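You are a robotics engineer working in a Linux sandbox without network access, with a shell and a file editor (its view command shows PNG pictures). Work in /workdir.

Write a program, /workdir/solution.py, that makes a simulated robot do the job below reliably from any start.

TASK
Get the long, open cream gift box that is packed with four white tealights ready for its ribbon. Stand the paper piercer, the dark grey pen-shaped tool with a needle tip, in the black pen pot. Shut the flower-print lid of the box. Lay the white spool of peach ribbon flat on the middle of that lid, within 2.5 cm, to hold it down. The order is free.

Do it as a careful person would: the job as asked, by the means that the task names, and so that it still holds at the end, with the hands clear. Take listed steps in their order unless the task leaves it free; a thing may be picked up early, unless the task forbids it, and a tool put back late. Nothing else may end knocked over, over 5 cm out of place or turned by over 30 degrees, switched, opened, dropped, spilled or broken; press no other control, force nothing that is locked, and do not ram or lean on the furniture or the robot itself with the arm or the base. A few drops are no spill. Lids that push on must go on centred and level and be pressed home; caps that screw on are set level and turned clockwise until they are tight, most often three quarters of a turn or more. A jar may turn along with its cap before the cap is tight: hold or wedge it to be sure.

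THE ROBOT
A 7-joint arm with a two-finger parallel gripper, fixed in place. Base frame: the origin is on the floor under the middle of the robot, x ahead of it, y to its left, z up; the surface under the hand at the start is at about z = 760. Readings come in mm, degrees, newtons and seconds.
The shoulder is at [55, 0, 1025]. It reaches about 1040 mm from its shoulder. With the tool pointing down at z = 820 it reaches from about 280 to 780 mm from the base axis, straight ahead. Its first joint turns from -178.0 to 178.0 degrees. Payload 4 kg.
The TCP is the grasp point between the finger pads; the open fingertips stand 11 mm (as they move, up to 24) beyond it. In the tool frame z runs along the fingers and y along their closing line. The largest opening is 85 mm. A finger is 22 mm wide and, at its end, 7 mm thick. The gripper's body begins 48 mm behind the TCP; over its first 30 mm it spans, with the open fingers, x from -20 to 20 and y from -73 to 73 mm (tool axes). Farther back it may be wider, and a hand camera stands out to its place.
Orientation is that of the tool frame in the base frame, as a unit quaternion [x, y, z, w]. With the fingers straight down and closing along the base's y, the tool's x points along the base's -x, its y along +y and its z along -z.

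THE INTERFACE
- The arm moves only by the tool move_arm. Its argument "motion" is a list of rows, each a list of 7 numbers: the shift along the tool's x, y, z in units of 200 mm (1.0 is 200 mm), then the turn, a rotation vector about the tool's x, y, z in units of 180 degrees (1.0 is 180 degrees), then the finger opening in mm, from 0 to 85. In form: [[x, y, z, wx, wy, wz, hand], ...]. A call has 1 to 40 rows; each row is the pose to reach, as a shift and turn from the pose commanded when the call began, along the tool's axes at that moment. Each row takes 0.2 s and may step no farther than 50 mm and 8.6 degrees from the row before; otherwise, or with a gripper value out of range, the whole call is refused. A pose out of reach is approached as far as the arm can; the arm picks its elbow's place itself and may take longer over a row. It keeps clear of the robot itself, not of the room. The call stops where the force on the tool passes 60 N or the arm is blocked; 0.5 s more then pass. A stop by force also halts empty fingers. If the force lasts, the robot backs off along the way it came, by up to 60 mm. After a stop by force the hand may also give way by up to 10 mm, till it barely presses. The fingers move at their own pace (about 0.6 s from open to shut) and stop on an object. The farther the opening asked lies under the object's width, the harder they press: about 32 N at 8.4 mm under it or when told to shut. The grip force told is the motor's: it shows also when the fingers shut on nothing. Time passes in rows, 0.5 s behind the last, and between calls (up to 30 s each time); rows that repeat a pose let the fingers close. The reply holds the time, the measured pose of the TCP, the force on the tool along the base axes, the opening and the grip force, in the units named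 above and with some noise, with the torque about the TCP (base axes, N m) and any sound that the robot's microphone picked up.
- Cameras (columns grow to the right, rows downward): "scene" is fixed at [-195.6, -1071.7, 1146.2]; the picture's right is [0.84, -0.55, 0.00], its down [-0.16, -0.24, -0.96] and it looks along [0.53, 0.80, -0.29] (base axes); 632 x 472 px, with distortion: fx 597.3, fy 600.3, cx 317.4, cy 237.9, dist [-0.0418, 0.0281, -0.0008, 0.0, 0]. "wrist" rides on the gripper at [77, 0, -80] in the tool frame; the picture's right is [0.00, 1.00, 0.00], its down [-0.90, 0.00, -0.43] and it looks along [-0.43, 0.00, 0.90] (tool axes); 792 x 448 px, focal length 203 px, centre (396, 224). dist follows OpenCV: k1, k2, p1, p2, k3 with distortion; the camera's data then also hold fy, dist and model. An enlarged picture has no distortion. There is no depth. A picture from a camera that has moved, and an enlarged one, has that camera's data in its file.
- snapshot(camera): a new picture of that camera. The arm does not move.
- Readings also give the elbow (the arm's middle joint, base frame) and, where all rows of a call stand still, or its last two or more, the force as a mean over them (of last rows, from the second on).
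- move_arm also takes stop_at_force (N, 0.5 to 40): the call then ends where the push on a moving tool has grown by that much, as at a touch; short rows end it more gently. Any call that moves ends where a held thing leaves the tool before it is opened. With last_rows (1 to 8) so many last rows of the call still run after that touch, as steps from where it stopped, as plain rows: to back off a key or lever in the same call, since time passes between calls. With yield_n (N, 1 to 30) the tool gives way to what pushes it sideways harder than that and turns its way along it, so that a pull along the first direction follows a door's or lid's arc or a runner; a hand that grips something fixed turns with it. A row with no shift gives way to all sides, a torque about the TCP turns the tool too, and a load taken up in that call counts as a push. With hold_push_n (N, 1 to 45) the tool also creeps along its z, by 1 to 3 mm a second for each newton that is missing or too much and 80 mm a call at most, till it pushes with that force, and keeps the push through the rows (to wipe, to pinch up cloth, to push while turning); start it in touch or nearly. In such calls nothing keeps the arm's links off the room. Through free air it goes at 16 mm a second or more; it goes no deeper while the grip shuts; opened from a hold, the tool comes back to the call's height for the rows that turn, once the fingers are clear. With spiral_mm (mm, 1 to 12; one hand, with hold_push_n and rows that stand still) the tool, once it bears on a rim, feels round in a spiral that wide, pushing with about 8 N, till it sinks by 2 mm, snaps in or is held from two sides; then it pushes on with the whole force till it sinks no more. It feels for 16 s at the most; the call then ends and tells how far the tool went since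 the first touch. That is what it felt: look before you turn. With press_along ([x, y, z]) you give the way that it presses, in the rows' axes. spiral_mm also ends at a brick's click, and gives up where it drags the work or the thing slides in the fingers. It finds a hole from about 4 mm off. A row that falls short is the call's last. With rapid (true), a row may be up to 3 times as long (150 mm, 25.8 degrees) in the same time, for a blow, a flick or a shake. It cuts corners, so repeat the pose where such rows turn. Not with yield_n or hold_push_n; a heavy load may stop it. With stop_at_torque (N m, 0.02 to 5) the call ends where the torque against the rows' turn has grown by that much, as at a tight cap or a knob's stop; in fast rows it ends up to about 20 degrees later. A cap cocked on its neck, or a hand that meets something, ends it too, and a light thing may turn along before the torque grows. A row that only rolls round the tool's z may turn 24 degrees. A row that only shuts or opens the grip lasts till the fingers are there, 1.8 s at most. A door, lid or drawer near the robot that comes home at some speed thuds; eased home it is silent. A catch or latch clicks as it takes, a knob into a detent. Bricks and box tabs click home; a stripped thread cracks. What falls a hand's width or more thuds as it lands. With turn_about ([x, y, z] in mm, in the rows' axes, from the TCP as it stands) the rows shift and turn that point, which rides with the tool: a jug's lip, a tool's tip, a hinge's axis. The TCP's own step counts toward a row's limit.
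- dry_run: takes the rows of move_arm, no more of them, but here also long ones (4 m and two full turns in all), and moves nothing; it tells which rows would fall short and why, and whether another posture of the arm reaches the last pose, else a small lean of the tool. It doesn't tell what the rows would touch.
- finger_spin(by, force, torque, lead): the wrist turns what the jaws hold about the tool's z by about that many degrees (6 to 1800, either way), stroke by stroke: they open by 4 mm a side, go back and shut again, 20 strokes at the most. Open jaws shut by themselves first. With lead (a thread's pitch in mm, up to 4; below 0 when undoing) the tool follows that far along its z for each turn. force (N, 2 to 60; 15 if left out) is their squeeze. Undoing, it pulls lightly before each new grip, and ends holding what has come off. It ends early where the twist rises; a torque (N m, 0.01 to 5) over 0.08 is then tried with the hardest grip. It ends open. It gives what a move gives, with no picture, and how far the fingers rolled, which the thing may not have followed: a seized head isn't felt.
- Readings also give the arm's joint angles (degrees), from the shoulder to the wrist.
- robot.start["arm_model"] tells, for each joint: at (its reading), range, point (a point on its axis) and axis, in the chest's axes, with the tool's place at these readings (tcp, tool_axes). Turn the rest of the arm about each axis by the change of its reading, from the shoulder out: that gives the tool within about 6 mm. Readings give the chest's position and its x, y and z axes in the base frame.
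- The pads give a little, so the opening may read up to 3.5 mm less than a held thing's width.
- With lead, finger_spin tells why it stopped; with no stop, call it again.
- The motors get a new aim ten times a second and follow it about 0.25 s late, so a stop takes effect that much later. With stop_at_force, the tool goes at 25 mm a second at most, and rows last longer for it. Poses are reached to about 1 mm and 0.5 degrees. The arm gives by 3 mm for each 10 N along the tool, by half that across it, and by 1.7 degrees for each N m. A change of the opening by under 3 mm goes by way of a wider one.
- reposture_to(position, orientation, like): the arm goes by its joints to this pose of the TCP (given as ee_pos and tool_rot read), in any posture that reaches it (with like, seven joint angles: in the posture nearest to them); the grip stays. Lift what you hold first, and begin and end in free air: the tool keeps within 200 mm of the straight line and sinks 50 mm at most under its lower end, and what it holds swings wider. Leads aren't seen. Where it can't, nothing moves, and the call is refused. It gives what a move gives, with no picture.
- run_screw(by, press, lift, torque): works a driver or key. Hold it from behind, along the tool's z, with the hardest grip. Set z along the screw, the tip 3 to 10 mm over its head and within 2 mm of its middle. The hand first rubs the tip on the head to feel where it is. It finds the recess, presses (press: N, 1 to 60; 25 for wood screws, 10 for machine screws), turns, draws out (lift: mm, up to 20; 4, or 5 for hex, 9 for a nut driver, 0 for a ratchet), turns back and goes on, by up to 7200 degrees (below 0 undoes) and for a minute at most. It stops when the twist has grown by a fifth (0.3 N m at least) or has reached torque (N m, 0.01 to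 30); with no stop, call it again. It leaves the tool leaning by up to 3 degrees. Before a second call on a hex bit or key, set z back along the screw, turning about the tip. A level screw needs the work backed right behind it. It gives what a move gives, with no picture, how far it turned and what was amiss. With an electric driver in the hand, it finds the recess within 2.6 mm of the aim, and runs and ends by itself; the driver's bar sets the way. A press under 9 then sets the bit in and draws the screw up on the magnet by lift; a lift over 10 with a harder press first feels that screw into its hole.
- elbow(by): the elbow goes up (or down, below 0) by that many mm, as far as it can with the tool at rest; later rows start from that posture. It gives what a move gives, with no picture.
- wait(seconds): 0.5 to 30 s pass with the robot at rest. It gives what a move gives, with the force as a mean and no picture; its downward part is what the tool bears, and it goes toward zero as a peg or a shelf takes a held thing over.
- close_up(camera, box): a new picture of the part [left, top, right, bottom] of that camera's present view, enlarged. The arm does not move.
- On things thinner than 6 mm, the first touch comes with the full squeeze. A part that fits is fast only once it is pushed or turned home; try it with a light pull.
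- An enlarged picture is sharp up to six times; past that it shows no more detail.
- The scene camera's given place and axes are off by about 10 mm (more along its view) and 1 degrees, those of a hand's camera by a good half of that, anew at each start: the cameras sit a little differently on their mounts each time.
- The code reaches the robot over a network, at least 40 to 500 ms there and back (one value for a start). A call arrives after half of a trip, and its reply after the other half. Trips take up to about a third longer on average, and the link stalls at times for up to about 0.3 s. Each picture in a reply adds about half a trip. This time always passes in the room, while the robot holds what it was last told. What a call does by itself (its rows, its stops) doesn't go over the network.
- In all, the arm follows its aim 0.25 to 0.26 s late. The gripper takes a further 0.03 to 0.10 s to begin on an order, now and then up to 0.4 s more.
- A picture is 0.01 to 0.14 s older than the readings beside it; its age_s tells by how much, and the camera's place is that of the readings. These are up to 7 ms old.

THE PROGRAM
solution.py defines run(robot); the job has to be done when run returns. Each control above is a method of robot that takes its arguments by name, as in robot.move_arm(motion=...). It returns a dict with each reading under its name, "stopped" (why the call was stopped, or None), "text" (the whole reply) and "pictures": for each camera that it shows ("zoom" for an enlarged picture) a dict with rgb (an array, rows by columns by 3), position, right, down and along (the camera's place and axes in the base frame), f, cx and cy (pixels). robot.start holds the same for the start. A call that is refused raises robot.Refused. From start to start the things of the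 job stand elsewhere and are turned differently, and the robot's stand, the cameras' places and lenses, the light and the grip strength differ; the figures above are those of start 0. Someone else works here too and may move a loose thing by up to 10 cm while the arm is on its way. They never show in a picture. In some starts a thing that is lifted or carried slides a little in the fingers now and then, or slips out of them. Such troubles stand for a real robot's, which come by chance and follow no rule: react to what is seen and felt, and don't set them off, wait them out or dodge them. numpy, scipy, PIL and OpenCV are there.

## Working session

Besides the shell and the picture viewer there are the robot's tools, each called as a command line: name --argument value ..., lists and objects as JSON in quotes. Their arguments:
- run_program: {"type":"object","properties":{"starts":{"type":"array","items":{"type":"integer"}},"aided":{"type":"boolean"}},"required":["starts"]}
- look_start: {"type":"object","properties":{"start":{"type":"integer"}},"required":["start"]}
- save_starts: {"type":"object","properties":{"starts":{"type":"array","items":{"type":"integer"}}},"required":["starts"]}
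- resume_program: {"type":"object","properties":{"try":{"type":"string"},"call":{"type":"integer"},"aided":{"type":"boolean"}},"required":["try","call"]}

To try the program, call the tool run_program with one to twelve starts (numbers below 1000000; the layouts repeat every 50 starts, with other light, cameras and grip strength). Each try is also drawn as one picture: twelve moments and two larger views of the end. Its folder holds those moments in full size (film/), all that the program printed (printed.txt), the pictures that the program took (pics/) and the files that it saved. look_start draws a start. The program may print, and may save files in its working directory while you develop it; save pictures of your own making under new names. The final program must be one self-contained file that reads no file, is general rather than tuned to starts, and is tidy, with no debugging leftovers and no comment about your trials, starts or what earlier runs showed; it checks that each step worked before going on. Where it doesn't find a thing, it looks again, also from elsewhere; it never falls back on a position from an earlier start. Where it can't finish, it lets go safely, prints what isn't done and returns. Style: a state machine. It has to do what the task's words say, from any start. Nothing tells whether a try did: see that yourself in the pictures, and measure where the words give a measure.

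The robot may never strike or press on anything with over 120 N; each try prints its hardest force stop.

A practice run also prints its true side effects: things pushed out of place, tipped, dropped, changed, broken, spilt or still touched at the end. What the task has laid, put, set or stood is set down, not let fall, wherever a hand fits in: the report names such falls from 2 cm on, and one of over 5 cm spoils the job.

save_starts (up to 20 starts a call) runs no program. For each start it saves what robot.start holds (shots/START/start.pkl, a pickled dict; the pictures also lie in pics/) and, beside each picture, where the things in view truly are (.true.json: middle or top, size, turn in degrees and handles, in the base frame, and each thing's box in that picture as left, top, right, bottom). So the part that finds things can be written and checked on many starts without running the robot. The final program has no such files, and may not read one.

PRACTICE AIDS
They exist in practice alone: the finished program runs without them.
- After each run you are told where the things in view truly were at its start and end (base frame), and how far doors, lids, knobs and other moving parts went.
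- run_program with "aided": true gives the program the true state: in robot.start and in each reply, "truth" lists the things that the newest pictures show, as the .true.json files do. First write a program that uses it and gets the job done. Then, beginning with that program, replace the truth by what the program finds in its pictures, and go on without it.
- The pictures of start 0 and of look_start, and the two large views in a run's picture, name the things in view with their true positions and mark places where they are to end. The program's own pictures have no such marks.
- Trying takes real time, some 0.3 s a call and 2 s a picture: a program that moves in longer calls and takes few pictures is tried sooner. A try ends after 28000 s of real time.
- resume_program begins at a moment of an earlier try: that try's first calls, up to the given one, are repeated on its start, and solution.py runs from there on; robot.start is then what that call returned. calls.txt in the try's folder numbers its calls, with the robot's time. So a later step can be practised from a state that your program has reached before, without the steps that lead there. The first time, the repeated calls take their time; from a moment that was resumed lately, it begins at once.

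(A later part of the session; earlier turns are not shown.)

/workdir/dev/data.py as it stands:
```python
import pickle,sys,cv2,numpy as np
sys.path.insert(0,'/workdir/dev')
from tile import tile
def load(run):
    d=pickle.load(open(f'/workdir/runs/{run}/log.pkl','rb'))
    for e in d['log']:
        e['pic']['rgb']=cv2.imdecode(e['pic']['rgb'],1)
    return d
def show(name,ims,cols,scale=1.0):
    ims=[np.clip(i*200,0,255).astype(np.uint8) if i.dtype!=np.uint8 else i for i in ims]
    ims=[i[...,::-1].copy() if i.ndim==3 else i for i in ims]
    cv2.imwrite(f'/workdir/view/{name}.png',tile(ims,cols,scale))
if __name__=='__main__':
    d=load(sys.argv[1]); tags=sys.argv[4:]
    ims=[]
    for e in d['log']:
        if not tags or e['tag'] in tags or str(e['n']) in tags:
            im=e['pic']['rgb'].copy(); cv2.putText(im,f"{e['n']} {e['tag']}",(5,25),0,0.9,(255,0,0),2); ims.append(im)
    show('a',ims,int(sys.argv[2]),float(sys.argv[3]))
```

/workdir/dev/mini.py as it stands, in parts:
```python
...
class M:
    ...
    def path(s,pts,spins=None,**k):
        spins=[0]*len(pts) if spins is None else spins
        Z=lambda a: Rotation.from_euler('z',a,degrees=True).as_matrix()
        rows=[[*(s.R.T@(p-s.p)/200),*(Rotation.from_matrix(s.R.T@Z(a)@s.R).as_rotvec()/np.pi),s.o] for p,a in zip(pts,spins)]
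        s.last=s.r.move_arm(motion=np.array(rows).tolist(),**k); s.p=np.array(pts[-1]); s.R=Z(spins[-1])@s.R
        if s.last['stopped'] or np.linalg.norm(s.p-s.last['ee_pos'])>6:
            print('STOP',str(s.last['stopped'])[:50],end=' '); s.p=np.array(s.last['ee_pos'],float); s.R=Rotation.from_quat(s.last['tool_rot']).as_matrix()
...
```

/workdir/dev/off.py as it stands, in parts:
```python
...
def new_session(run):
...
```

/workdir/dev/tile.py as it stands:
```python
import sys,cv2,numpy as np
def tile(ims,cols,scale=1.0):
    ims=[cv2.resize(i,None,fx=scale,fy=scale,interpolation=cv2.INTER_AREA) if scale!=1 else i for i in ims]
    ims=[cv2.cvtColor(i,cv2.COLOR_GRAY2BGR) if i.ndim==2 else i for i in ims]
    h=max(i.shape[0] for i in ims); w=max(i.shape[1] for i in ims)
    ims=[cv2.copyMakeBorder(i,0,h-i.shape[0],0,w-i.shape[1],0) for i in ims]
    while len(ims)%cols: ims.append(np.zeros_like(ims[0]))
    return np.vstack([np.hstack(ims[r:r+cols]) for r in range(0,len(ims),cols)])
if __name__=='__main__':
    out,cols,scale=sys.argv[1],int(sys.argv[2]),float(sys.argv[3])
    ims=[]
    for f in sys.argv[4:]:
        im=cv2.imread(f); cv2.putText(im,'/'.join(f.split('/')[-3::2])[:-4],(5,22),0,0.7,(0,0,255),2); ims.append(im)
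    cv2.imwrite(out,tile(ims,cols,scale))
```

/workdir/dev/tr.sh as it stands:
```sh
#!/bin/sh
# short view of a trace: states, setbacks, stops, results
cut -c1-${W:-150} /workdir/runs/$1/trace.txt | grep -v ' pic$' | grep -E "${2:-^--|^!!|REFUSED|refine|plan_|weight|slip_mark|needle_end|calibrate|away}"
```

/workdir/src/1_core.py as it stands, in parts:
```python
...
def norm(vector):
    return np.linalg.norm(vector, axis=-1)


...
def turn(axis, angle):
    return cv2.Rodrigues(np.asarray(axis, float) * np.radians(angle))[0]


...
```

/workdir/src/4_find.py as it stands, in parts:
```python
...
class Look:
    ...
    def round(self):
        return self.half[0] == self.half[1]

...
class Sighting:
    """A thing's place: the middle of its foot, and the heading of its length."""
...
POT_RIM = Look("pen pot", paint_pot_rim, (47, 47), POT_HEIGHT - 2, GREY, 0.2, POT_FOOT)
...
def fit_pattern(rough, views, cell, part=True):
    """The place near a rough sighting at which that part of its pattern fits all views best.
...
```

run_program --starts '[61,62,64,65,66,67,68,69,70,113]'

```text
start 61: the program ran to its end; ended at 314 s after 135 calls; force stops 0; side effects: none; picture: runs/046_start61/film.png
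truly, at the start (base frame, mm): paper piercer middle [365.0, -670.0, 770.0], turned -109.0 degrees; pen pot top [50.0, -590.0, 764.0], turned -5.0 degrees; flowered gift box lid middle [361.0, -583.0, 806.0], turned to 110.0 degrees (shut 0.0, open 135.0); peach ribbon spool middle [495.0, -673.0, 771.0], turned -130.0 degrees; chipboard tag middle [541.0, -329.0, 761.0], turned -127.0 degrees; chipboard tag middle [601.0, -375.0, 761.0], turned -141.0 degrees; tealight middle [371.0, -521.0, 773.0], turned -135.0 degrees; chipboard tag middle [640.0, -442.0, 761.0], turned -123.0 degrees; tealight middle [350.0, -552.0, 773.0], turned -68.0 degrees; bead pot lid middle [578.0, -567.0, 784.0], turned -135.0 degrees; flowered gift box middle [339.0, -568.0, 774.0], turned -124.0 degrees; score board middle [710.0, -209.0, 767.0], turned -135.0 degrees; bead pot middle [580.0, -569.0, 773.0], turned -135.0 degrees; tealight middle [328.0, -583.0, 773.0], turned -1.0 degrees; chipboard tag middle [757.0, -360.0, 761.0], turned -139.0 degrees; tealight middle [307.0, -615.0, 773.0], turned 66.0 degrees
truly, at the end (base frame, mm): paper piercer middle [71.0, -604.0, 829.0], turned -42.0 degrees; pen pot top [50.0, -590.0, 764.0], turned -5.0 degrees; flowered gift box lid middle [337.0, -567.0, 784.0], turned to -0.0 degrees (shut 0.0, open 135.0); peach ribbon spool middle [340.0, -568.0, 791.0], turned 170.0 degrees; pencil middle [68.0, -563.0, 849.0], turned -124.0 degrees; pen middle [78.0, -593.0, 835.0], turned 177.0 degrees; ribbon middle [340.0, -566.0, 791.0], its own corners [[359.0, -540.0, 796.0], [359.0, -540.0, 787.0], [313.0, -542.0, 787.0], [313.0, -542.0, 796.0]], 15% lying open; pen middle [38.0, -564.0, 835.0], turned -69.0 degrees; pen middle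 [63.0, -615.0, 835.0], turned 115.0 degrees; flowered gift box middle [339.0, -568.0, 774.0], turned -124.0 degrees; marker pen middle [33.0, -586.0, 831.0], turned 102.0 degrees; pencil middle [32.0, -616.0, 849.0], turned 58.0 degrees; pen pot middle [50.0, -590.0, 809.0], turned -5.0 degrees; grid pad middle [334.0, -684.0, 762.0], turned -135.0 degrees; bone folder middle [228.0, -732.0, 768.0], turned 167.0 degrees; chipboard tag middle [541.0, -329.0, 761.0], turned -127.0 degrees
truly, parts that move: flowered gift box lid turns from 0 (shut) to 135 (open) degrees: 110 at the start, -0 to 110 on the way, -0 at the end; green gift box lid turns from 0 (shut) to 135 (open) degrees: -0 at the start, -0 to -0 on the way, -0 at the end
The box is ready for its ribbon.

start 62: the program ran to its end; ended at 301 s after 136 calls; force stops 0; side effects: none; picture: runs/046_start62/film.png
truly, at the start (base frame, mm): paper piercer middle [365.0, -671.0, 770.0], turned -109.0 degrees; pen pot top [-16.0, -560.0, 764.0], turned -154.0 degrees; flowered gift box lid middle [361.0, -583.0, 806.0], turned to 110.0 degrees (shut 0.0, open 135.0); peach ribbon spool middle [467.0, -622.0, 771.0], turned -135.0 degrees; pencil middle [-14.0, -528.0, 849.0], turned -92.0 degrees; pen middle [-40.0, -545.0, 835.0], turned -34.0 degrees; pen middle [-41.0, -572.0, 835.0], turned 28.0 degrees; pencil middle [-17.0, -592.0, 849.0], turned 87.0 degrees; marker pen middle [0.0, -555.0, 831.0], turned -47.0 degrees; pen middle [7.0, -576.0, 835.0], turned 142.0 degrees; pen pot middle [-16.0, -560.0, 809.0], turned -154.0 degrees
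truly, at the end (base frame, mm): paper piercer middle [-39.0, -560.0, 828.0], turned -156.0 degrees; pen pot top [-16.0, -560.0, 764.0], turned -154.0 degrees; flowered gift box lid middle [337.0, -567.0, 784.0], turned to -0.0 degrees (shut 0.0, open 135.0); peach ribbon spool middle [340.0, -567.0, 791.0], turned -175.0 degrees; ribbon middle [340.0, -564.0, 791.0], its own corners [[351.0, -534.0, 796.0], [351.0, -534.0, 787.0], [307.0, -548.0, 787.0], [307.0, -548.0, 796.0]], 13% lying open; pencil middle [-14.0, -528.0, 849.0], turned -91.0 degrees; flowered gift box middle [339.0, -568.0, 774.0], turned -124.0 degrees; pen middle [7.0, -576.0, 835.0], turned 142.0 degrees; marker pen middle [0.0, -555.0, 831.0], turned -47.0 degrees; pencil middle [-17.0, -592.0, 849.0], turned 87.0 degrees; pen middle [-40.0, -545.0, 834.0], turned -34.0 degrees; pen middle [-41.0, -572.0, 835.0], turned 32.0 degrees; pen pot middle [-16.0, -560.0, 809.0], turned -154.0 degrees; grid pad middle [334.0, -685.0, 762.0], turned -135.0 degrees; bone folder middle [228.0, -732.0, 768.0], turned 167.0 degrees; chipboard tag middle [541.0, -329.0, 761.0], turned -127.0 degrees
truly, parts that move: flowered gift box lid turns from 0 (shut) to 135 (open) degrees: 110 at the start, -0 to 110 on the way, -0 at the end; green gift box lid turns from 0 (shut) to 135 (open) degrees: -0 at the start, -0 to -0 on the way, -0 at the end
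The box is ready for its ribbon.

start 64: the program ran to its end; ended at 473 s after 202 calls; force stops 0; side effects: peach spool was dropped, not set down; picture: runs/046_start64/film.png
truly, at the start (base frame, mm): paper piercer middle [401.0, -706.0, 770.0], turned -109.0 degrees; pen pot top [216.0, -534.0, 764.0], turned 78.0 degrees; flowered gift box lid middle [396.0, -618.0, 806.0], turned to 110.0 degrees (shut 0.0, open 135.0); peach ribbon spool middle [502.0, -658.0, 771.0], turned -135.0 degrees; pencil middle [192.0, -513.0, 849.0], turned -41.0 degrees; pen middle [223.0, -507.0, 835.0], turned -100.0 degrees; pen middle [243.0, -524.0, 835.0], turned -162.0 degrees; pencil middle [240.0, -555.0, 849.0], turned 140.0 degrees; pen middle [189.0, -542.0, 835.0], turned 14.0 degrees; marker pen middle [210.0, -550.0, 831.0], turned -176.0 degrees; pen pot middle [216.0, -534.0, 809.0], turned 78.0 degrees; tealight middle [406.0, -556.0, 773.0], turned -135.0 degrees; tealight middle [385.0, -587.0, 773.0], turned -68.0 degrees; flowered gift box middle [374.0, -603.0, 774.0], turned -124.0 degrees; tealight middle [364.0, -619.0, 773.0], turned -1.0 degrees; tealight middle [342.0, -650.0, 773.0], turned 66.0 degrees
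truly, at the end (base frame, mm): paper piercer middle [231.0, -515.0, 829.0], turned 77.0 degrees; pen pot top [216.0, -534.0, 764.0], turned 78.0 degrees; flowered gift box lid middle [373.0, -602.0, 784.0], turned to -0.0 degrees (shut 0.0, open 135.0); peach ribbon spool middle [374.0, -600.0, 791.0], turned -141.0 degrees; pencil middle [192.0, -513.0, 849.0], turned -41.0 degrees; pen middle [223.0, -507.0, 835.0], turned -100.0 degrees; pen middle [243.0, -525.0, 835.0], turned -169.0 degrees; pencil middle [240.0, -555.0, 849.0], turned 140.0 degrees; pen middle [189.0, -542.0, 835.0], turned 14.0 degrees; marker pen middle [210.0, -550.0, 831.0], turned -175.0 degrees; pen pot middle [216.0, -534.0, 809.0], turned 78.0 degrees; ribbon middle [372.0, -599.0, 791.0], its own corners [[366.0, -567.0, 796.0], [366.0, -567.0, 787.0], [336.0, -601.0, 785.0], [334.0, -603.0, 794.0]], 15% lying open; flowered gift box middle [375.0, -603.0, 774.0], turned -124.0 degrees; chipboard tag middle [576.0, -364.0, 761.0], turned -127.0 degrees
truly, parts that move: flowered gift box lid turns from 0 (shut) to 135 (open) degrees: 110 at the start, -0 to 110 on the way, -0 at the end; green gift box lid turns from 0 (shut) to 135 (open) degrees: -0 at the start, -0 to -0 on the way, -0 at the end
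While standing the piercer in the pot: what was held slipped out.
While standing the piercer in the pot: what was held slipped out.
While laying the spool on the lid: what was held slipped out.
The box is ready for its ribbon.

start 65: the program ran to its end; ended at 293 s after 138 calls; force stops 0; side effects: none; picture: runs/046_start65/film.png
truly, at the start (base frame, mm): paper piercer middle [401.0, -635.0, 770.0], turned -109.0 degrees; pen pot top [202.0, -534.0, 764.0], turned -123.0 degrees; flowered gift box lid middle [396.0, -547.0, 806.0], turned to 110.0 degrees (shut 0.0, open 135.0); peach ribbon spool middle [502.0, -587.0, 771.0], turned -135.0 degrees; pencil middle [186.0, -506.0, 849.0], turned -60.0 degrees; pen middle [230.0, -536.0, 835.0], turned 173.0 degrees; marker pen middle [212.0, -521.0, 831.0], turned -16.0 degrees; tealight middle [406.0, -485.0, 773.0], turned -135.0 degrees; pencil middle [217.0, -562.0, 849.0], turned 118.0 degrees; pen middle [173.0, -534.0, 835.0], turned -3.0 degrees; tealight middle [385.0, -517.0, 773.0], turned -68.0 degrees; pen middle [186.0, -557.0, 835.0], turned 59.0 degrees; pen pot middle [202.0, -534.0, 809.0], turned -123.0 degrees; flowered gift box middle [374.0, -532.0, 774.0], turned -124.0 degrees; tealight middle [363.0, -548.0, 773.0], turned -1.0 degrees; tealight middle [342.0, -579.0, 773.0], turned 66.0 degrees
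truly, at the end (base frame, mm): paper piercer middle [181.0, -543.0, 828.0], turned -131.0 degrees; pen pot top [202.0, -534.0, 764.0], turned -122.0 degrees; flowered gift box lid middle [372.0, -531.0, 784.0], turned to -0.0 degrees (shut 0.0, open 135.0); peach ribbon spool middle [375.0, -534.0, 791.0], turned 177.0 degrees; pencil middle [186.0, -506.0, 849.0], turned -60.0 degrees; pen middle [230.0, -536.0, 835.0], turned 173.0 degrees; marker pen middle [212.0, -521.0, 831.0], turned -16.0 degrees; pencil middle [217.0, -562.0, 849.0], turned 118.0 degrees; pen middle [173.0, -534.0, 834.0], turned -1.0 degrees; pen middle [186.0, -557.0, 835.0], turned 59.0 degrees; pen pot middle [202.0, -534.0, 809.0], turned -122.0 degrees; ribbon middle [376.0, -531.0, 791.0], its own corners [[391.0, -503.0, 796.0], [391.0, -503.0, 787.0], [346.0, -511.0, 787.0], [346.0, -511.0, 796.0]], 13% lying open; flowered gift box middle [374.0, -532.0, 774.0], turned -124.0 degrees; grid pad middle [369.0, -649.0, 762.0], turned -135.0 degrees; bone folder middle [263.0, -697.0, 768.0], turned 167.0 degrees; chipboard tag middle [576.0, -293.0, 761.0], turned -127.0 degrees
truly, parts that move: flowered gift box lid turns from 0 (shut) to 135 (open) degrees: 110 at the start, -0 to 110 on the way, -0 at the end
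The box is ready for its ribbon.

start 66: the program ran to its end; ended at 314 s after 150 calls; force stops 0; side effects: none; picture: runs/046_start66/film.png
truly, at the start (base frame, mm): paper piercer middle [401.0, -635.0, 770.0], turned -109.0 degrees; pen pot top [31.0, -677.0, 764.0], turned 155.0 degrees; flowered gift box lid middle [396.0, -547.0, 806.0], turned to 110.0 degrees (shut 0.0, open 135.0); peach ribbon spool middle [557.0, -612.0, 771.0], turned 138.0 degrees; chipboard tag middle [576.0, -293.0, 761.0], turned -127.0 degrees; chipboard tag middle [636.0, -339.0, 761.0], turned -141.0 degrees; tealight middle [406.0, -485.0, 773.0], turned -135.0 degrees; chipboard tag middle [675.0, -406.0, 761.0], turned -123.0 degrees; tealight middle [385.0, -517.0, 773.0], turned -68.0 degrees; score board middle [745.0, -174.0, 767.0], turned -135.0 degrees; bead pot lid middle [613.0, -532.0, 784.0], turned -135.0 degrees; flowered gift box middle [374.0, -532.0, 774.0], turned -124.0 degrees; bead pot middle [615.0, -534.0, 773.0], turned -135.0 degrees; tealight middle [364.0, -548.0, 773.0], turned -1.0 degrees; chipboard tag middle [792.0, -325.0, 761.0], turned -139.0 degrees; tealight middle [342.0, -579.0, 773.0], turned 66.0 degrees
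truly, at the end (base frame, mm): paper piercer middle [6.0, -677.0, 829.0], turned 156.0 degrees; pen pot top [31.0, -677.0, 764.0], turned 155.0 degrees; flowered gift box lid middle [372.0, -531.0, 784.0], turned to -0.0 degrees (shut 0.0, open 135.0); peach ribbon spool middle [375.0, -533.0, 791.0], turned 168.0 degrees; ribbon middle [375.0, -531.0, 791.0], its own corners [[395.0, -505.0, 796.0], [396.0, -505.0, 787.0], [350.0, -506.0, 787.0], [350.0, -505.0, 796.0]], 15% lying open; flowered gift box middle [374.0, -532.0, 774.0], turned -124.0 degrees; grid pad middle [369.0, -649.0, 762.0], turned -135.0 degrees; pencil middle [56.0, -658.0, 849.0], turned -143.0 degrees; bone folder middle [264.0, -697.0, 768.0], turned 167.0 degrees; pen middle [27.0, -648.0, 835.0], turned -85.0 degrees; chipboard tag middle [576.0, -293.0, 761.0], turned -127.0 degrees
truly, parts that move: flowered gift box lid turns from 0 (shut) to 135 (open) degrees: 110 at the start, -0 to 110 on the way, -0 at the end; green gift box lid turns from 0 (shut) to 135 (open) degrees: -0 at the start, -0 to -0 on the way, -0 at the end
While standing the piercer in the pot: the fingers missed the piercer.
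The box is ready for its ribbon.

start 67: the program ran to its end; ended at 404 s after 177 calls; force stops 0; side effects: none; picture: runs/046_start67/film.png
truly, at the start (base frame, mm): paper piercer middle [330.0, -706.0, 770.0], turned -109.0 degrees; pen pot top [64.0, -508.0, 764.0], turned 81.0 degrees; flowered gift box lid middle [325.0, -618.0, 806.0], turned to 110.0 degrees (shut 0.0, open 135.0); peach ribbon spool middle [431.0, -658.0, 771.0], turned -135.0 degrees; pencil middle [39.0, -488.0, 849.0], turned -38.0 degrees; pen middle [70.0, -481.0, 835.0], turned -97.0 degrees; pen middle [38.0, -518.0, 835.0], turned 17.0 degrees; pen middle [91.0, -497.0, 835.0], turned -159.0 degrees; pencil middle [90.0, -528.0, 849.0], turned 143.0 degrees; marker pen middle [60.0, -524.0, 831.0], turned -172.0 degrees; pen pot middle [64.0, -508.0, 809.0], turned 81.0 degrees
truly, at the end (base frame, mm): paper piercer middle [80.0, -496.0, 830.0], turned 22.0 degrees; pen pot top [64.0, -508.0, 764.0], turned 81.0 degrees; flowered gift box lid middle [301.0, -602.0, 784.0], turned to -0.0 degrees (shut 0.0, open 135.0); peach ribbon spool middle [303.0, -603.0, 791.0], turned -174.0 degrees; pencil middle [90.0, -528.0, 849.0], turned 143.0 degrees; pen middle [91.0, -497.0, 835.0], turned -159.0 degrees; pen middle [70.0, -481.0, 835.0], turned -97.0 degrees; pencil middle [39.0, -488.0, 849.0], turned -38.0 degrees; marker pen middle [60.0, -524.0, 831.0], turned -172.0 degrees; pen middle [38.0, -518.0, 835.0], turned 17.0 degrees; pen pot middle [64.0, -508.0, 809.0], turned 81.0 degrees; ribbon middle [304.0, -601.0, 791.0], its own corners [[314.0, -571.0, 796.0], [314.0, -571.0, 787.0], [271.0, -586.0, 787.0], [271.0, -585.0, 796.0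]], 14% lying open; flowered gift box middle [303.0, -603.0, 774.0], turned -124.0 degrees; chipboard tag middle [506.0, -364.0, 761.0], turned -127.0 degrees; grid pad middle [298.0, -720.0, 762.0], turned -135.0 degrees
truly, parts that move: flowered gift box lid turns from 0 (shut) to 135 (open) degrees: 110 at the start, -0 to 110 on the way, -0 at the end; green gift box lid turns from 0 (shut) to 135 (open) degrees: -0 at the start, -0 to -0 on the way, -0 at the end
While standing the piercer in the pot: what was held slipped out.
The box is ready for its ribbon.

start 68: the program ran to its end; ended at 322 s after 137 calls; force stops 0; side effects: none; picture: runs/046_start68/film.png
truly, at the start (base frame, mm): paper piercer middle [682.0, -166.0, 770.0], turned -64.0 degrees; pen pot top [370.0, -498.0, 764.0], turned 24.0 degrees; flowered gift box lid middle [617.0, -107.0, 806.0], turned to 110.0 degrees (shut 0.0, open 135.0); peach ribbon spool middle [720.0, -60.0, 771.0], turned -90.0 degrees; pencil middle [373.0, -466.0, 849.0], turned -95.0 degrees; pen middle [348.0, -481.0, 835.0], turned -40.0 degrees; marker pen middle [354.0, -503.0, 831.0], turned 130.0 degrees; pencil middle [367.0, -530.0, 849.0], turned 86.0 degrees; pen middle [396.0, -488.0, 835.0], turned -154.0 degrees; pen middle [394.0, -514.0, 835.0], turned 144.0 degrees; pen pot middle [370.0, -498.0, 809.0], turned 24.0 degrees; bone folder middle [629.0, -306.0, 768.0], turned -148.0 degrees; peach paper sheet middle [595.0, -600.0, 760.0], its own corners [[517.0, -498.0, 761.0], [525.0, -708.0, 760.0], [673.0, -702.0, 760.0], [665.0, -492.0, 760.0]], 100% lying open
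truly, at the end (base frame, mm): paper piercer middle [378.0, -497.0, 821.0], turned -17.0 degrees; pen pot top [370.0, -498.0, 764.0], turned 24.0 degrees; flowered gift box lid middle [589.0, -112.0, 784.0], turned to -0.0 degrees (shut 0.0, open 135.0); peach ribbon spool middle [590.0, -114.0, 791.0], turned -26.0 degrees; ribbon middle [590.0, -116.0, 791.0], its own corners [[564.0, -136.0, 796.0], [564.0, -136.0, 787.0], [609.0, -146.0, 787.0], [609.0, -146.0, 796.0]], 15% lying open; flowered gift box middle [591.0, -112.0, 774.0], turned -79.0 degrees; grid pad middle [670.0, -198.0, 762.0], turned -90.0 degrees; bone folder middle [629.0, -306.0, 768.0], turned -148.0 degrees; finished gift middle [746.0, -242.0, 782.0], turned -132.0 degrees; bead pot lid middle [760.0, 58.0, 784.0], turned -90.0 degrees; bead pot middle [763.0, 58.0, 773.0], turned -90.0 degrees; pencil middle [373.0, -466.0, 849.0], turned -95.0 degrees; chipboard tag middle [565.0, 200.0, 761.0], turned -82.0 degrees
truly, parts that move: flowered gift box lid turns from 0 (shut) to 135 (open) degrees: 110 at the start, -0 to 110 on the way, -0 at the end; green gift box lid turns from 0 (shut) to 135 (open) degrees: -0 at the start, -0 to -0 on the way, -0 at the end
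The box is ready for its ribbon.

start 69: the program ran to its end; ended at 306 s after 156 calls; force stops 0; side effects: none; picture: runs/046_start69/film.png
truly, at the start (base frame, mm): paper piercer middle [682.0, -166.0, 770.0], turned -64.0 degrees; pen pot top [436.0, -489.0, 764.0], turned -96.0 degrees; flowered gift box lid middle [617.0, -107.0, 806.0], turned to 110.0 degrees (shut 0.0, open 135.0); peach ribbon spool middle [720.0, -60.0, 771.0], turned -90.0 degrees; pencil middle [410.0, -471.0, 849.0], turned -34.0 degrees; pen middle [410.0, -502.0, 835.0], turned 24.0 degrees; marker pen middle [440.0, -473.0, 831.0], turned 10.0 degrees; pen middle [432.0, -517.0, 835.0], turned 86.0 degrees; pencil middle [462.0, -508.0, 849.0], turned 145.0 degrees; pen middle [462.0, -478.0, 835.0], turned -160.0 degrees; pen pot middle [436.0, -489.0, 809.0], turned -96.0 degrees
truly, at the end (base frame, mm): paper piercer middle [461.0, -492.0, 829.0], turned 6.0 degrees; pen pot top [436.0, -489.0, 764.0], turned -96.0 degrees; flowered gift box lid middle [589.0, -112.0, 784.0], turned to -0.0 degrees (shut 0.0, open 135.0); peach ribbon spool middle [590.0, -108.0, 791.0], turned -1.0 degrees; ribbon middle [590.0, -111.0, 791.0], its own corners [[575.0, -139.0, 796.0], [575.0, -139.0, 787.0], [620.0, -130.0, 787.0], [620.0, -130.0, 796.0]], 14% lying open; flowered gift box middle [591.0, -112.0, 774.0], turned -79.0 degrees; grid pad middle [670.0, -198.0, 762.0], turned -90.0 degrees; bone folder middle [629.0, -306.0, 768.0], turned -148.0 degrees; finished gift middle [746.0, -242.0, 782.0], turned -132.0 degrees; bead pot lid middle [760.0, 58.0, 784.0], turned -90.0 degrees; bead pot middle [763.0, 58.0, 773.0], turned -90.0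 degrees; chipboard tag middle [565.0, 200.0, 761.0], turned -82.0 degrees; pencil middle [410.0, -471.0, 849.0], turned -34.0 degrees; pen middle [462.0, -478.0, 835.0], turned -160.0 degrees
truly, parts that move: flowered gift box lid turns from 0 (shut) to 135 (open) degrees: 110 at the start, -0 to 110 on the way, -0 at the end; green gift box lid turns from 0 (shut) to 135 (open) degrees: -0 at the start, -0 to -0 on the way, -0 at the end
The box is ready for its ribbon.

start 70: the program ran to its end; ended at 302 s after 135 calls; force stops 0; side effects: none; picture: runs/046_start70/film.png
truly, at the start (base frame, mm): paper piercer middle [401.0, -635.0, 770.0], turned -109.0 degrees; pen pot top [124.0, -441.0, 764.0], turned -54.0 degrees; flowered gift box lid middle [396.0, -547.0, 806.0], turned to 110.0 degrees (shut 0.0, open 135.0); peach ribbon spool middle [487.0, -551.0, 771.0], turned 45.0 degrees; chipboard tag middle [576.0, -293.0, 761.0], turned -127.0 degrees; chipboard tag middle [636.0, -339.0, 761.0], turned -141.0 degrees; chipboard tag middle [675.0, -407.0, 761.0], turned -123.0 degrees; score board middle [745.0, -174.0, 767.0], turned -135.0 degrees; tealight middle [406.0, -485.0, 773.0], turned -135.0 degrees; tealight middle [385.0, -517.0, 773.0], turned -68.0 degrees; bead pot lid middle [613.0, -532.0, 784.0], turned -135.0 degrees; ribbon middle [489.0, -552.0, 771.0], its own corners [[499.0, -583.0, 776.0], [499.0, -583.0, 767.0], [524.0, -544.0, 767.0], [524.0, -544.0, 776.0]], 14% lying open; chipboard tag middle [792.0, -325.0, 761.0], turned -139.0 degrees; flowered gift box middle [374.0, -532.0, 774.0], turned -124.0 degrees; bead pot middle [615.0, -534.0, 773.0], turned -135.0 degrees; pencil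 middle [156.0, -437.0, 849.0], turned -173.0 degrees
truly, at the end (base frame, mm): paper piercer middle [141.0, -447.0, 826.0], turned -47.0 degrees; pen pot top [124.0, -441.0, 764.0], turned -54.0 degrees; flowered gift box lid middle [372.0, -531.0, 784.0], turned to -0.0 degrees (shut 0.0, open 135.0); peach ribbon spool middle [376.0, -533.0, 791.0], turned -55.0 degrees; pencil middle [156.0, -437.0, 849.0], turned -173.0 degrees; pen middle [136.0, -416.0, 835.0], turned -118.0 degrees; pen middle [140.0, -464.0, 835.0], turned 128.0 degrees; pencil middle [93.0, -445.0, 849.0], turned 9.0 degrees; marker pen middle [115.0, -426.0, 831.0], turned 54.0 degrees; pen middle [114.0, -468.0, 835.0], turned 66.0 degrees; pen pot middle [124.0, -441.0, 809.0], turned -54.0 degrees; ribbon middle [374.0, -534.0, 791.0], its own corners [[342.0, -539.0, 796.0], [342.0, -539.0, 787.0], [376.0, -570.0, 787.0], [375.0, -571.0, 796.0]], 14% lying open; flowered gift box middle [374.0, -533.0, 774.0], turned -124.0 degrees; grid pad middle [369.0, -649.0, 762.0], turned -135.0 degrees; bone folder middle [263.0, -697.0, 768.0], turned 167.0 degrees; chipboard tag middle [576.0, -293.0, 761.0], turned -127.0 degrees
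truly, parts that move: flowered gift box lid turns from 0 (shut) to 135 (open) degrees: 110 at the start, -0 to 110 on the way, -0 at the end; green gift box lid turns from 0 (shut) to 135 (open) degrees: -0 at the start, -0 to -0 on the way, -0 at the end
The box is ready for its ribbon.

start 113: the program ran to its end; ended at 770 s after 324 calls; force stops 0; side effects: none; picture: runs/046_start113/film.png
truly, at the start (base frame, mm): paper piercer middle [365.0, -600.0, 772.0], turned -109.0 degrees; pen pot top [214.0, -444.0, 764.0], turned -13.0 degrees; flowered gift box lid middle [360.0, -512.0, 808.0], turned to 110.0 degrees (shut 0.0, open 135.0); peach ribbon spool middle [515.0, -438.0, 767.0], turned 54.0 degrees; pencil middle [192.0, -468.0, 849.0], turned 49.0 degrees; pen middle [206.0, -417.0, 835.0], turned -77.0 degrees; marker pen middle [198.0, -438.0, 831.0], turned 94.0 degrees; pencil middle [235.0, -420.0, 849.0], turned -132.0 degrees; pen middle [223.0, -471.0, 835.0], turned 107.0 degrees; pen middle [241.0, -451.0, 835.0], turned 169.0 degrees; pen pot middle [214.0, -444.0, 809.0], turned -13.0 degrees
truly, at the end (base frame, mm): paper piercer middle [365.0, -600.0, 772.0], turned -109.0 degrees; pen pot top [214.0, -444.0, 764.0], turned -13.0 degrees; flowered gift box lid middle [360.0, -512.0, 808.0], turned to 110.0 degrees (shut 0.0, open 135.0); peach ribbon spool middle [515.0, -438.0, 767.0], turned 54.0 degrees; score board middle [710.0, -138.0, 767.0], turned -135.0 degrees; chipboard tag middle [541.0, -258.0, 761.0], turned -127.0 degrees; chipboard tag middle [601.0, -304.0, 761.0], turned -141.0 degrees; piercing mat middle [827.0, -7.0, 764.0], turned -131.0 degrees
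truly, parts that move: flowered gift box lid turns from 0 (shut) to 135 (open) degrees: 110 at the start, 110 to 110 on the way, 110 at the end; punch lever turns from 0 (shut) to 20 (open) degrees: -0 at the start, -0 to -0 on the way, -0 at the end; press crank turns from 0 (shut) to 360 (open) degrees: -0 at the start, -0 to -0 on the way, -0 at the end; green gift box lid turns from 0 (shut) to 135 (open) degrees: -0 at the start, -0 to -0 on the way, -0 at the end
While surveying the table: the pen pot was not found.
While surveying the table: the pen pot was not found.
While surveying the table: the pen pot was not found.
While surveying the table: the pen pot was not found.
Not done: shutting the lid; standing the piercer in the pot; laying the spool on the lid.
```

```bash
cd /workdir; W=170 sh dev/tr.sh 046_start113 '^--|^!!|pot_foot|calib|pad|pot_rim \[[12][0-9][0-9]\.[0-9], -4' | head -16; sed -n '/-- take_spool/,/-- check_spool/p' runs/046_start64/trace.txt | grep -vE ' pic$|search' | cut -c1-175 | head -48
```

```text
-- survey 
      calibrate True 0.7s
      search [<paper pad/pad [340.7, -617.4, 760.0] h45.0 L0.39>] 0.4s
      refine <paper pad/pad [341.6, -620.3, 760.0] h45.2 L0.46> 0.1s
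      search [<paper pad/pad [345.7, -617.4, 760.0] h45.0 L0.39>] 0.3s
      refine <paper pad/pad [344.7, -618.2, 760.0] h45.1 L0.46> 0.1s
      search [<paper pad/pad [335.7, -622.4, 760.0] h45.0 L0.41>] 0.3s
      refine <paper pad/pad [340.1, -621.2, 760.0] h45.2 L0.48> 0.1s
      search [<paper pad/pad [345.7, -612.4, 760.0] h45.0 L0.44>] 0.3s
      refine <paper pad/pad [347.9, -615.3, 760.0] h45.5 L0.50> 0.1s
      search [<paper pad/pad [335.7, -622.4, 760.0] h45.0 L0.45>] 0.3s
      refine <paper pad/pad [338.5, -622.9, 760.0] h45.1 L0.51> 0.1s
      search [<pen pot/pot_foot [214.7, -444.9, 763.0] h0.0 L0.66> <pen pot/pot_foot [842.2, -582.4, 763.0] h0.0 L0.54> <pen pot/pot_foot [842.2, 35.1, 763.0] h0.0 L0.46>
      search [<pen pot/pot_rim [217.7, -445.9, 763.0] h0.0 L0.28> <pen pot/pot_rim [241.7, -403.9, 763.0] h0.0 L0.04> <pen pot/pot_rim [187.7, -485.9, 763.0] h0.0 L0.04>]
      refine <pen pot/pot_rim [219.2, -443.6, 769.6] h0.0 L0.13> 0.1s
      refine <pen pot/pot_rim [239.9, -405.4, 765.4] h0.0 L0.05> 0.0s
-- take_spool 
      away_from_pad None 0.0s
      plan_spool_grip SpoolGrip(heading=300, tilt=15) 0.1s
152 move 6 t 374.0 [490.0, -638.7, 830.5] F [0.6, 0.1, 0.4] w 85.2 [-61, 67, -20, 36, 22, 64, -12] 
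      refine <ribbon spool/spool [503.1, -658.1, 765.0] h0.0 L0.89> 0.0s
154 move 10 t 377.3 [490.5, -637.4, 783.4] F [-0.3, 0.0, 0.2] w 85.2 [-61, 70, -19, 39, 22, 59, -13] 
155 move 8 t 379.8 [504.9, -661.7, 784.7] F [-0.2, 0.1, -0.6] w 85.2 [-59, 77, -19, 22, 21, 68, -9] 
156 move 6 t 382.0 [505.1, -661.7, 778.1] F [-0.4, 0.3, 0.9] w 85.2 [-59, 77, -19, 23, 21, 67, -9] stopped in row 6: the force on the tool changed by as much a
157 move 1 t 383.1 [505.5, -661.5, 779.0] F [0.2, 0.8, 0.2] w 85.2 [-59, 77, -19, 23, 21, 67, -9] 
158 move 3 t 384.8 [505.4, -661.6, 779.6] F [0.5, 0.1, 0.8] w 82.3 [-59, 77, -19, 23, 21, 67, -9] 
159 move 5 t 386.8 [506.3, -662.3, 802.4] F [-0.6, -0.5, -0.7] w 82.3 [-58, 76, -19, 20, 20, 70, -8] 
160 wait 0 t 389.1 [506.1, -662.3, 802.2] F [0.8, 0.5, -0.7] w 82.3 [-58, 76, -19, 20, 20, 70, -8] 
      weight 0.700 0.0s
161 move 3 t 390.4 [505.3, -661.6, 829.9] F [-0.4, -0.4, 0.6] w 82.3 [-58, 75, -19, 18, 20, 73, -8] 
-- bring_spool 
162 move 12 t 394.0 [375.5, -485.4, 843.1] F [-0.5, 0.3, 0.0] w 82.3 [-44, 38, 7, 99, 28, 27, -65] 
-- lay_spool <gift box/shut_box [373.9, -603.9, 765.0] h55.8 L0.69>
      plan_laying SpoolGrip(heading=240, tilt=15) 0.0s
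164 move 21 t 399.5 [371.8, -580.5, 948.1] F [-0.7, -0.4, -1.1] w 72.3 [-53, 46, 5, 58, 12, 67, -62] stopped in row 14: the held thing left the tool; the command
!! SETBACK what was held slipped out
-- recover 
165 move 3 t 401.1 [374.0, -579.0, 948.3] F [0.2, 0.3, 0.4] w 85.4 [-53, 46, 4, 58, 12, 67, -62] 
166 move 8 t 403.5 [374.5, -578.4, 999.3] F [-0.4, -0.2, -0.1] w 85.4 [-53, 44, 5, 52, 11, 75, -60] 
167 move 10 t 406.4 [273.9, -394.7, 1069.8] F [0.3, 0.4, 0.1] w 85.4 [-71, 12, -12, 89, 3, 68, -2] 
168 repo 0 t 408.0 [274.3, -395.2, 1069.9] F [0.8, 0.8, 0.1] w 85.4 [-63, 12, -2, 89, 0, 69, 0] 
-- find_spool 
169 move 1 t 409.0 [274.0, -395.5, 1070.0] F [-0.4, -0.2, -0.4] w 85.4 [-63, 12, -2, 89, 0, 69, 0] 
170 repo 0 t 410.0 [274.0, -395.5, 1070.0] F [0.8, -0.1, -1.1] w 85.4 [-63, 12, -2, 89, 0, 69, 0] 
171 move 4 t 411.6 [228.3, -396.4, 1160.7] F [-0.4, -0.4, -0.5] w 85.4 [-66, 0, 2, 90, 0, 68, 1] 
      refine <paper pad/pad [368.6, -718.4, 760.0] h44.9 L0.74> 0.0s
173 move 12 t 415.6 [350.9, -485.4, 887.9] F [-0.3, -0.4, -0.1] w 85.4 [-46, 35, 8, 92, 17, 41, -62] 
175 move 10 t 419.0 [375.5, -516.7, 898.8] F [0.2, 1.0, -0.1] w 85.4 [-66, 42, -14, 73, 11, 57, -8] 
177 move 11 t 422.5 [379.4, -546.2, 904.6] F [0.3, 0.0, 0.6] w 85.4 [-57, 50, 5, 54, -2, 75, -65] 
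      refine <ribbon spool/spool [373.5, -575.9, 783.6] h0.0 L0.89> 0.1s
      refine <ribbon spool/spool [332.8, -618.4, 759.7] h0.0 L0.30> 0.1s
      refine <ribbon spool/spool [393.4, -529.4, 778.8] h0.0 L0.25> 0.1s
-- take_spool 
      away_from_pad None 0.0s
      plan_spool_grip SpoolGrip(heading=220, tilt=5) 0.1s
179 move 4 t 425.1 [393.6, -558.7, 846.6] F [0.5, 0.3, 0.8] w 85.4 [-54, 56, 8, 53, -2, 70, -81] 
      refine <ribbon spool/spool [373.5, -575.7, 783.6] h0.0 L0.91> 0.0s
181 move 9 t 428.2 [393.3, -559.3, 802.5] F [-0.1, -0.4, -0.7] w 85.4 [-54, 59, 8, 55, -2, 65, -81] 
182 move 7 t 430.4 [371.8, -576.7, 802.4] F [-0.4, -0.5, 0.6] w 85.4 [-56, 60, 8, 54, -2, 66, -79] 
183 move 7 t 432.6 [372.4, -577.4, 792.8] F [0.0, 0.4, 0.5] w 85.4 [-56, 60, 8, 54, -2, 65, -79] 
184 move 1 t 433.6 [372.4, -577.5, 794.3] F [1.2, -1.0, 0.6] w 85.4 [-56, 60, 8, 54, -2, 65, -79] 
185 move 3 t 435.2 [372.4, -577.5, 794.4] F [0.0, 0.2, -0.5] w 82.7 [-56, 60, 8, 54, -2, 65, -79] 
186 move 5 t 437.2 [372.1, -576.8, 816.4] F [0.8, 0.6, 0.2] w 82.7 [-56, 59, 9, 54, -2, 67, -79] 
187 wait 0 t 439.5 [372.1, -576.7, 816.1] F [-1.1, 1.2, 0.8] w 82.7 [-56, 59, 9, 54, -2, 67, -79] 
```

```bash
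cd /workdir; for f in runs/0[2-4]*/trace.txt; do awk -v f=$f '/^-- /{st=$2} /held thin/{print f, st, $1,$5,$6,$7,$8,$(14)}' $f; done | sed 's/runs.//;s/.trace.txt//' | column -c 200; tail -5 runs/046_start64/calls.txt; sed -n '163,165p' runs/046_start64/calls.txt
```

```text
198 464.7 s close_up
199 467.3 s move_arm
200 467.5 s close_up
201 471.4 s move_arm
202 472.9 s reposture_to
163 394.3 s close_up
164 399.5 s move_arm
165 401.1 s move_armbash: column: command not found
```

```bash
cd /workdir; python dev/data.py 046_start113 3 0.55 $(grep -m1 -B7 'search \[<pen pot/pot_rim \[21' runs/046_start113/trace.txt | grep pic | cut -d' ' -f1); cp view/a.png view/b.png;  python dev/data.py 046_start64 3 0.55 153 163 174; python dev/tile.py view/c.png 1 1 view/b.png view/a.png
```

```text
(no output)
```

View /workdir/view/c.png

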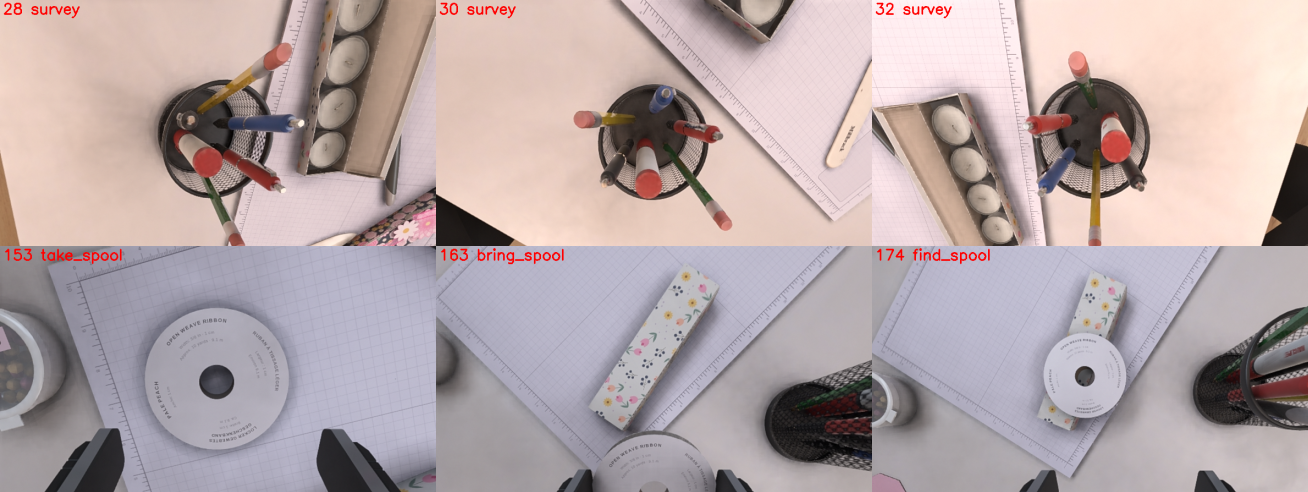

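```bash
cd /workdir; for f in runs/0[2-4]*/trace.txt; do awk -v f=$f '/^-- /{st=$2} /held thin/{print f, st, $8}' $f; done | sed 's/runs.//;s/.trace.txt//' | tr '\n' ';'; echo; cat > /tmp/c1.py <<'E'
import sys; sys.path.insert(0,'/workdir/dev')
from off import *
for run,ns,P in (('046_start113',(28,30,32),(214,-444,760)),('045_start52',(21,23,25),(497,-639,760))):
    d,arm,eye,views=new_session(run)
    seats=[]
    for e in d['log']:
        s=np.r_[e['seat'][0],Rotation.from_matrix(e['seat'][1]).as_rotvec(degrees=True)]
        if not seats or norm(s-seats[-1][1])>1e-6: seats.append((e['n'],s))
    for n,s in seats:
        eye.shift,eye.twist=s[:3],turn(s[3:],1)
        vs=views(*ns); r=Sighting(POT_RIM,np.array(P,float),0.)
        one=[fit_pattern(r,[v],1.0) for v in vs]; f=fit_pattern(r,vs,1.0)
        print(run,n,s.round(2),[(tuple((o.foot-P)[:2].round(1).tolist()),round(float(o.likeness),2)) for o in one],(f.foot-P).round(1),round(float(f.likeness),2))
E
OMP_NUM_THREADS=1 python /tmp/c1.py; grep -m3 'open_box' runs/046_start113/trace.txt | cut -c1-100;  grep 'open_box' runs/046_start113/trace.txt | head -4 | cut -c1-100
```

```text
021_start0 take_piercer 1084.2];022_start13 take_piercer 908.0];022_start13 take_piercer 879.1];022_start13 take_piercer 1084.4];033_start13 take_piercer 1084.7];033_start13 take_piercer 882.3];033_start13 take_piercer 1083.3];036_start18 take_piercer 908.7];036_start18 take_piercer 1083.5];036_start19 take_piercer 871.7];036_start21 take_piercer 863.3];037_start13 take_piercer 1009.2];037_start13 take_piercer 874.4];037_start13 take_piercer 1077.9];037_start13 take_piercer 1045.4];037_start13 take_piercer 1049.1];037_start13 take_piercer 874.0];037_start21 shift_piercer 802.3];037_start25 shift_piercer 804.5];037_start26 shift_piercer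 820.8];037_start26 recover 928.1];037_start26 shift_piercer 804.1];040_start13 take_piercer 1061.4];040_start25 take_piercer 1075.7];040_start26 shift_piercer 830.5];041_start25 take_piercer 866.7];043_start25 shift_piercer 900.4];043_start25 take_piercer 1073.2];045_start54 take_piercer 938.7];045_start57 take_piercer 852.6];045_start60 take_piercer 899.3];045_start60 take_piercer 903.8];045_start60 take_piercer 850.0];046_start64 take_piercer 860.2];046_start64 take_piercer 901.6];046_start64 lay_spool 948.1];046_start67 take_piercer 1076.6];
046_start113 4 [0. 0. 0. 0. 0. 0.] [((-0.1, 0.2), 0.36), ((3.3, -0.6), 0.34), ((1.8, -1.1), 0.38)] [ 1.6 -0.8 -0.9] 0.3
046_start113 18 [ 3.61 -0.2   1.51  0.32  0.41 -0.03] [((4.5, -1.7), 0.36), ((0.4, -0.3), 0.34), ((-2.5, 1.5), 0.39)] [5.3 0.4 9.5] 0.13
046_start113 100 [2.99 0.11 3.67 0.32 0.44 0.21] [((3.5, -2.1), 0.39), ((-0.1, 0.2), 0.37), ((-1.5, 1.5), 0.4)] [4.1 0.2 8.8] 0.13
046_start113 184 [2.82 0.13 5.33 0.33 0.48 0.19] [((3.3, -1.7), 0.41), ((0.5, -0.5), 0.4), ((-0.9, 1.3), 0.42)] [3.4 0.3 7.8] 0.14
046_start113 268 [ 3.65 -1.73 15.15  0.19  0.47 -0.16] [((1.1, -0.1), 0.64), ((0.1, -0.4), 0.79), ((0.2, 0.8), 0.75)] [0.5 0.2 1.4] 0.62
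045_start52 5 [0. 0. 0. 0. 0. 0.] [((1.3, -2.0), 0.11), ((-4.4, 6.4), 0.68), ((-8.8, 4.4), 0.58)] [ -4.3   2.8 -10.7] 0.05
045_start52 19 [-0.84 -2.2  -3.93  0.31 -0.22  0.4 ] [((-0.9, 4.1), 0.37), ((-0.8, 3.0), 0.72), ((-4.1, 0.8), 0.62)] [-0.3  0.4 -6.5] 0.27
045_start52 93 [ -0.38  -1.56 -11.75   0.26  -0.22   0.22] [((-0.8, -0.2), 0.56), ((-1.0, 0.0), 0.72), ((-1.2, -0.1), 0.65)] [-0.9 -0.2 -0.3] 0.55
045_start52 158 [ -0.39  -0.63 -13.51   0.32  -0.2    0.2 ] [((-0.6, -1.2), 0.55), ((-1.3, -0.3), 0.71), ((-0.8, 0.1), 0.65)] [-1.3  0.1  1.8] 0.55
      search [<gift box/open_box [361.7, -494.4, 763.0] h55.0 L0.55>] 1.2s
      search [<gift box/open_box [343.7, -494.4, 763.0] h55.0 L0.70>] 1.2s
      search [<gift box/open_box [334.7, -500.4, 763.0] h55.0 L0.70>] 1.2s
      search [<gift box/open_box [361.7, -494.4, 763.0] h55.0 L0.55>] 1.2s
      search [<gift box/open_box [343.7, -494.4, 763.0] h55.0 L0.70>] 1.2s
      search [<gift box/open_box [334.7, -500.4, 763.0] h55.0 L0.70>] 1.2s
      search [<gift box/open_box [937.7, 108.6, 763.0] h135.0 L0.26>] 1.1s
```

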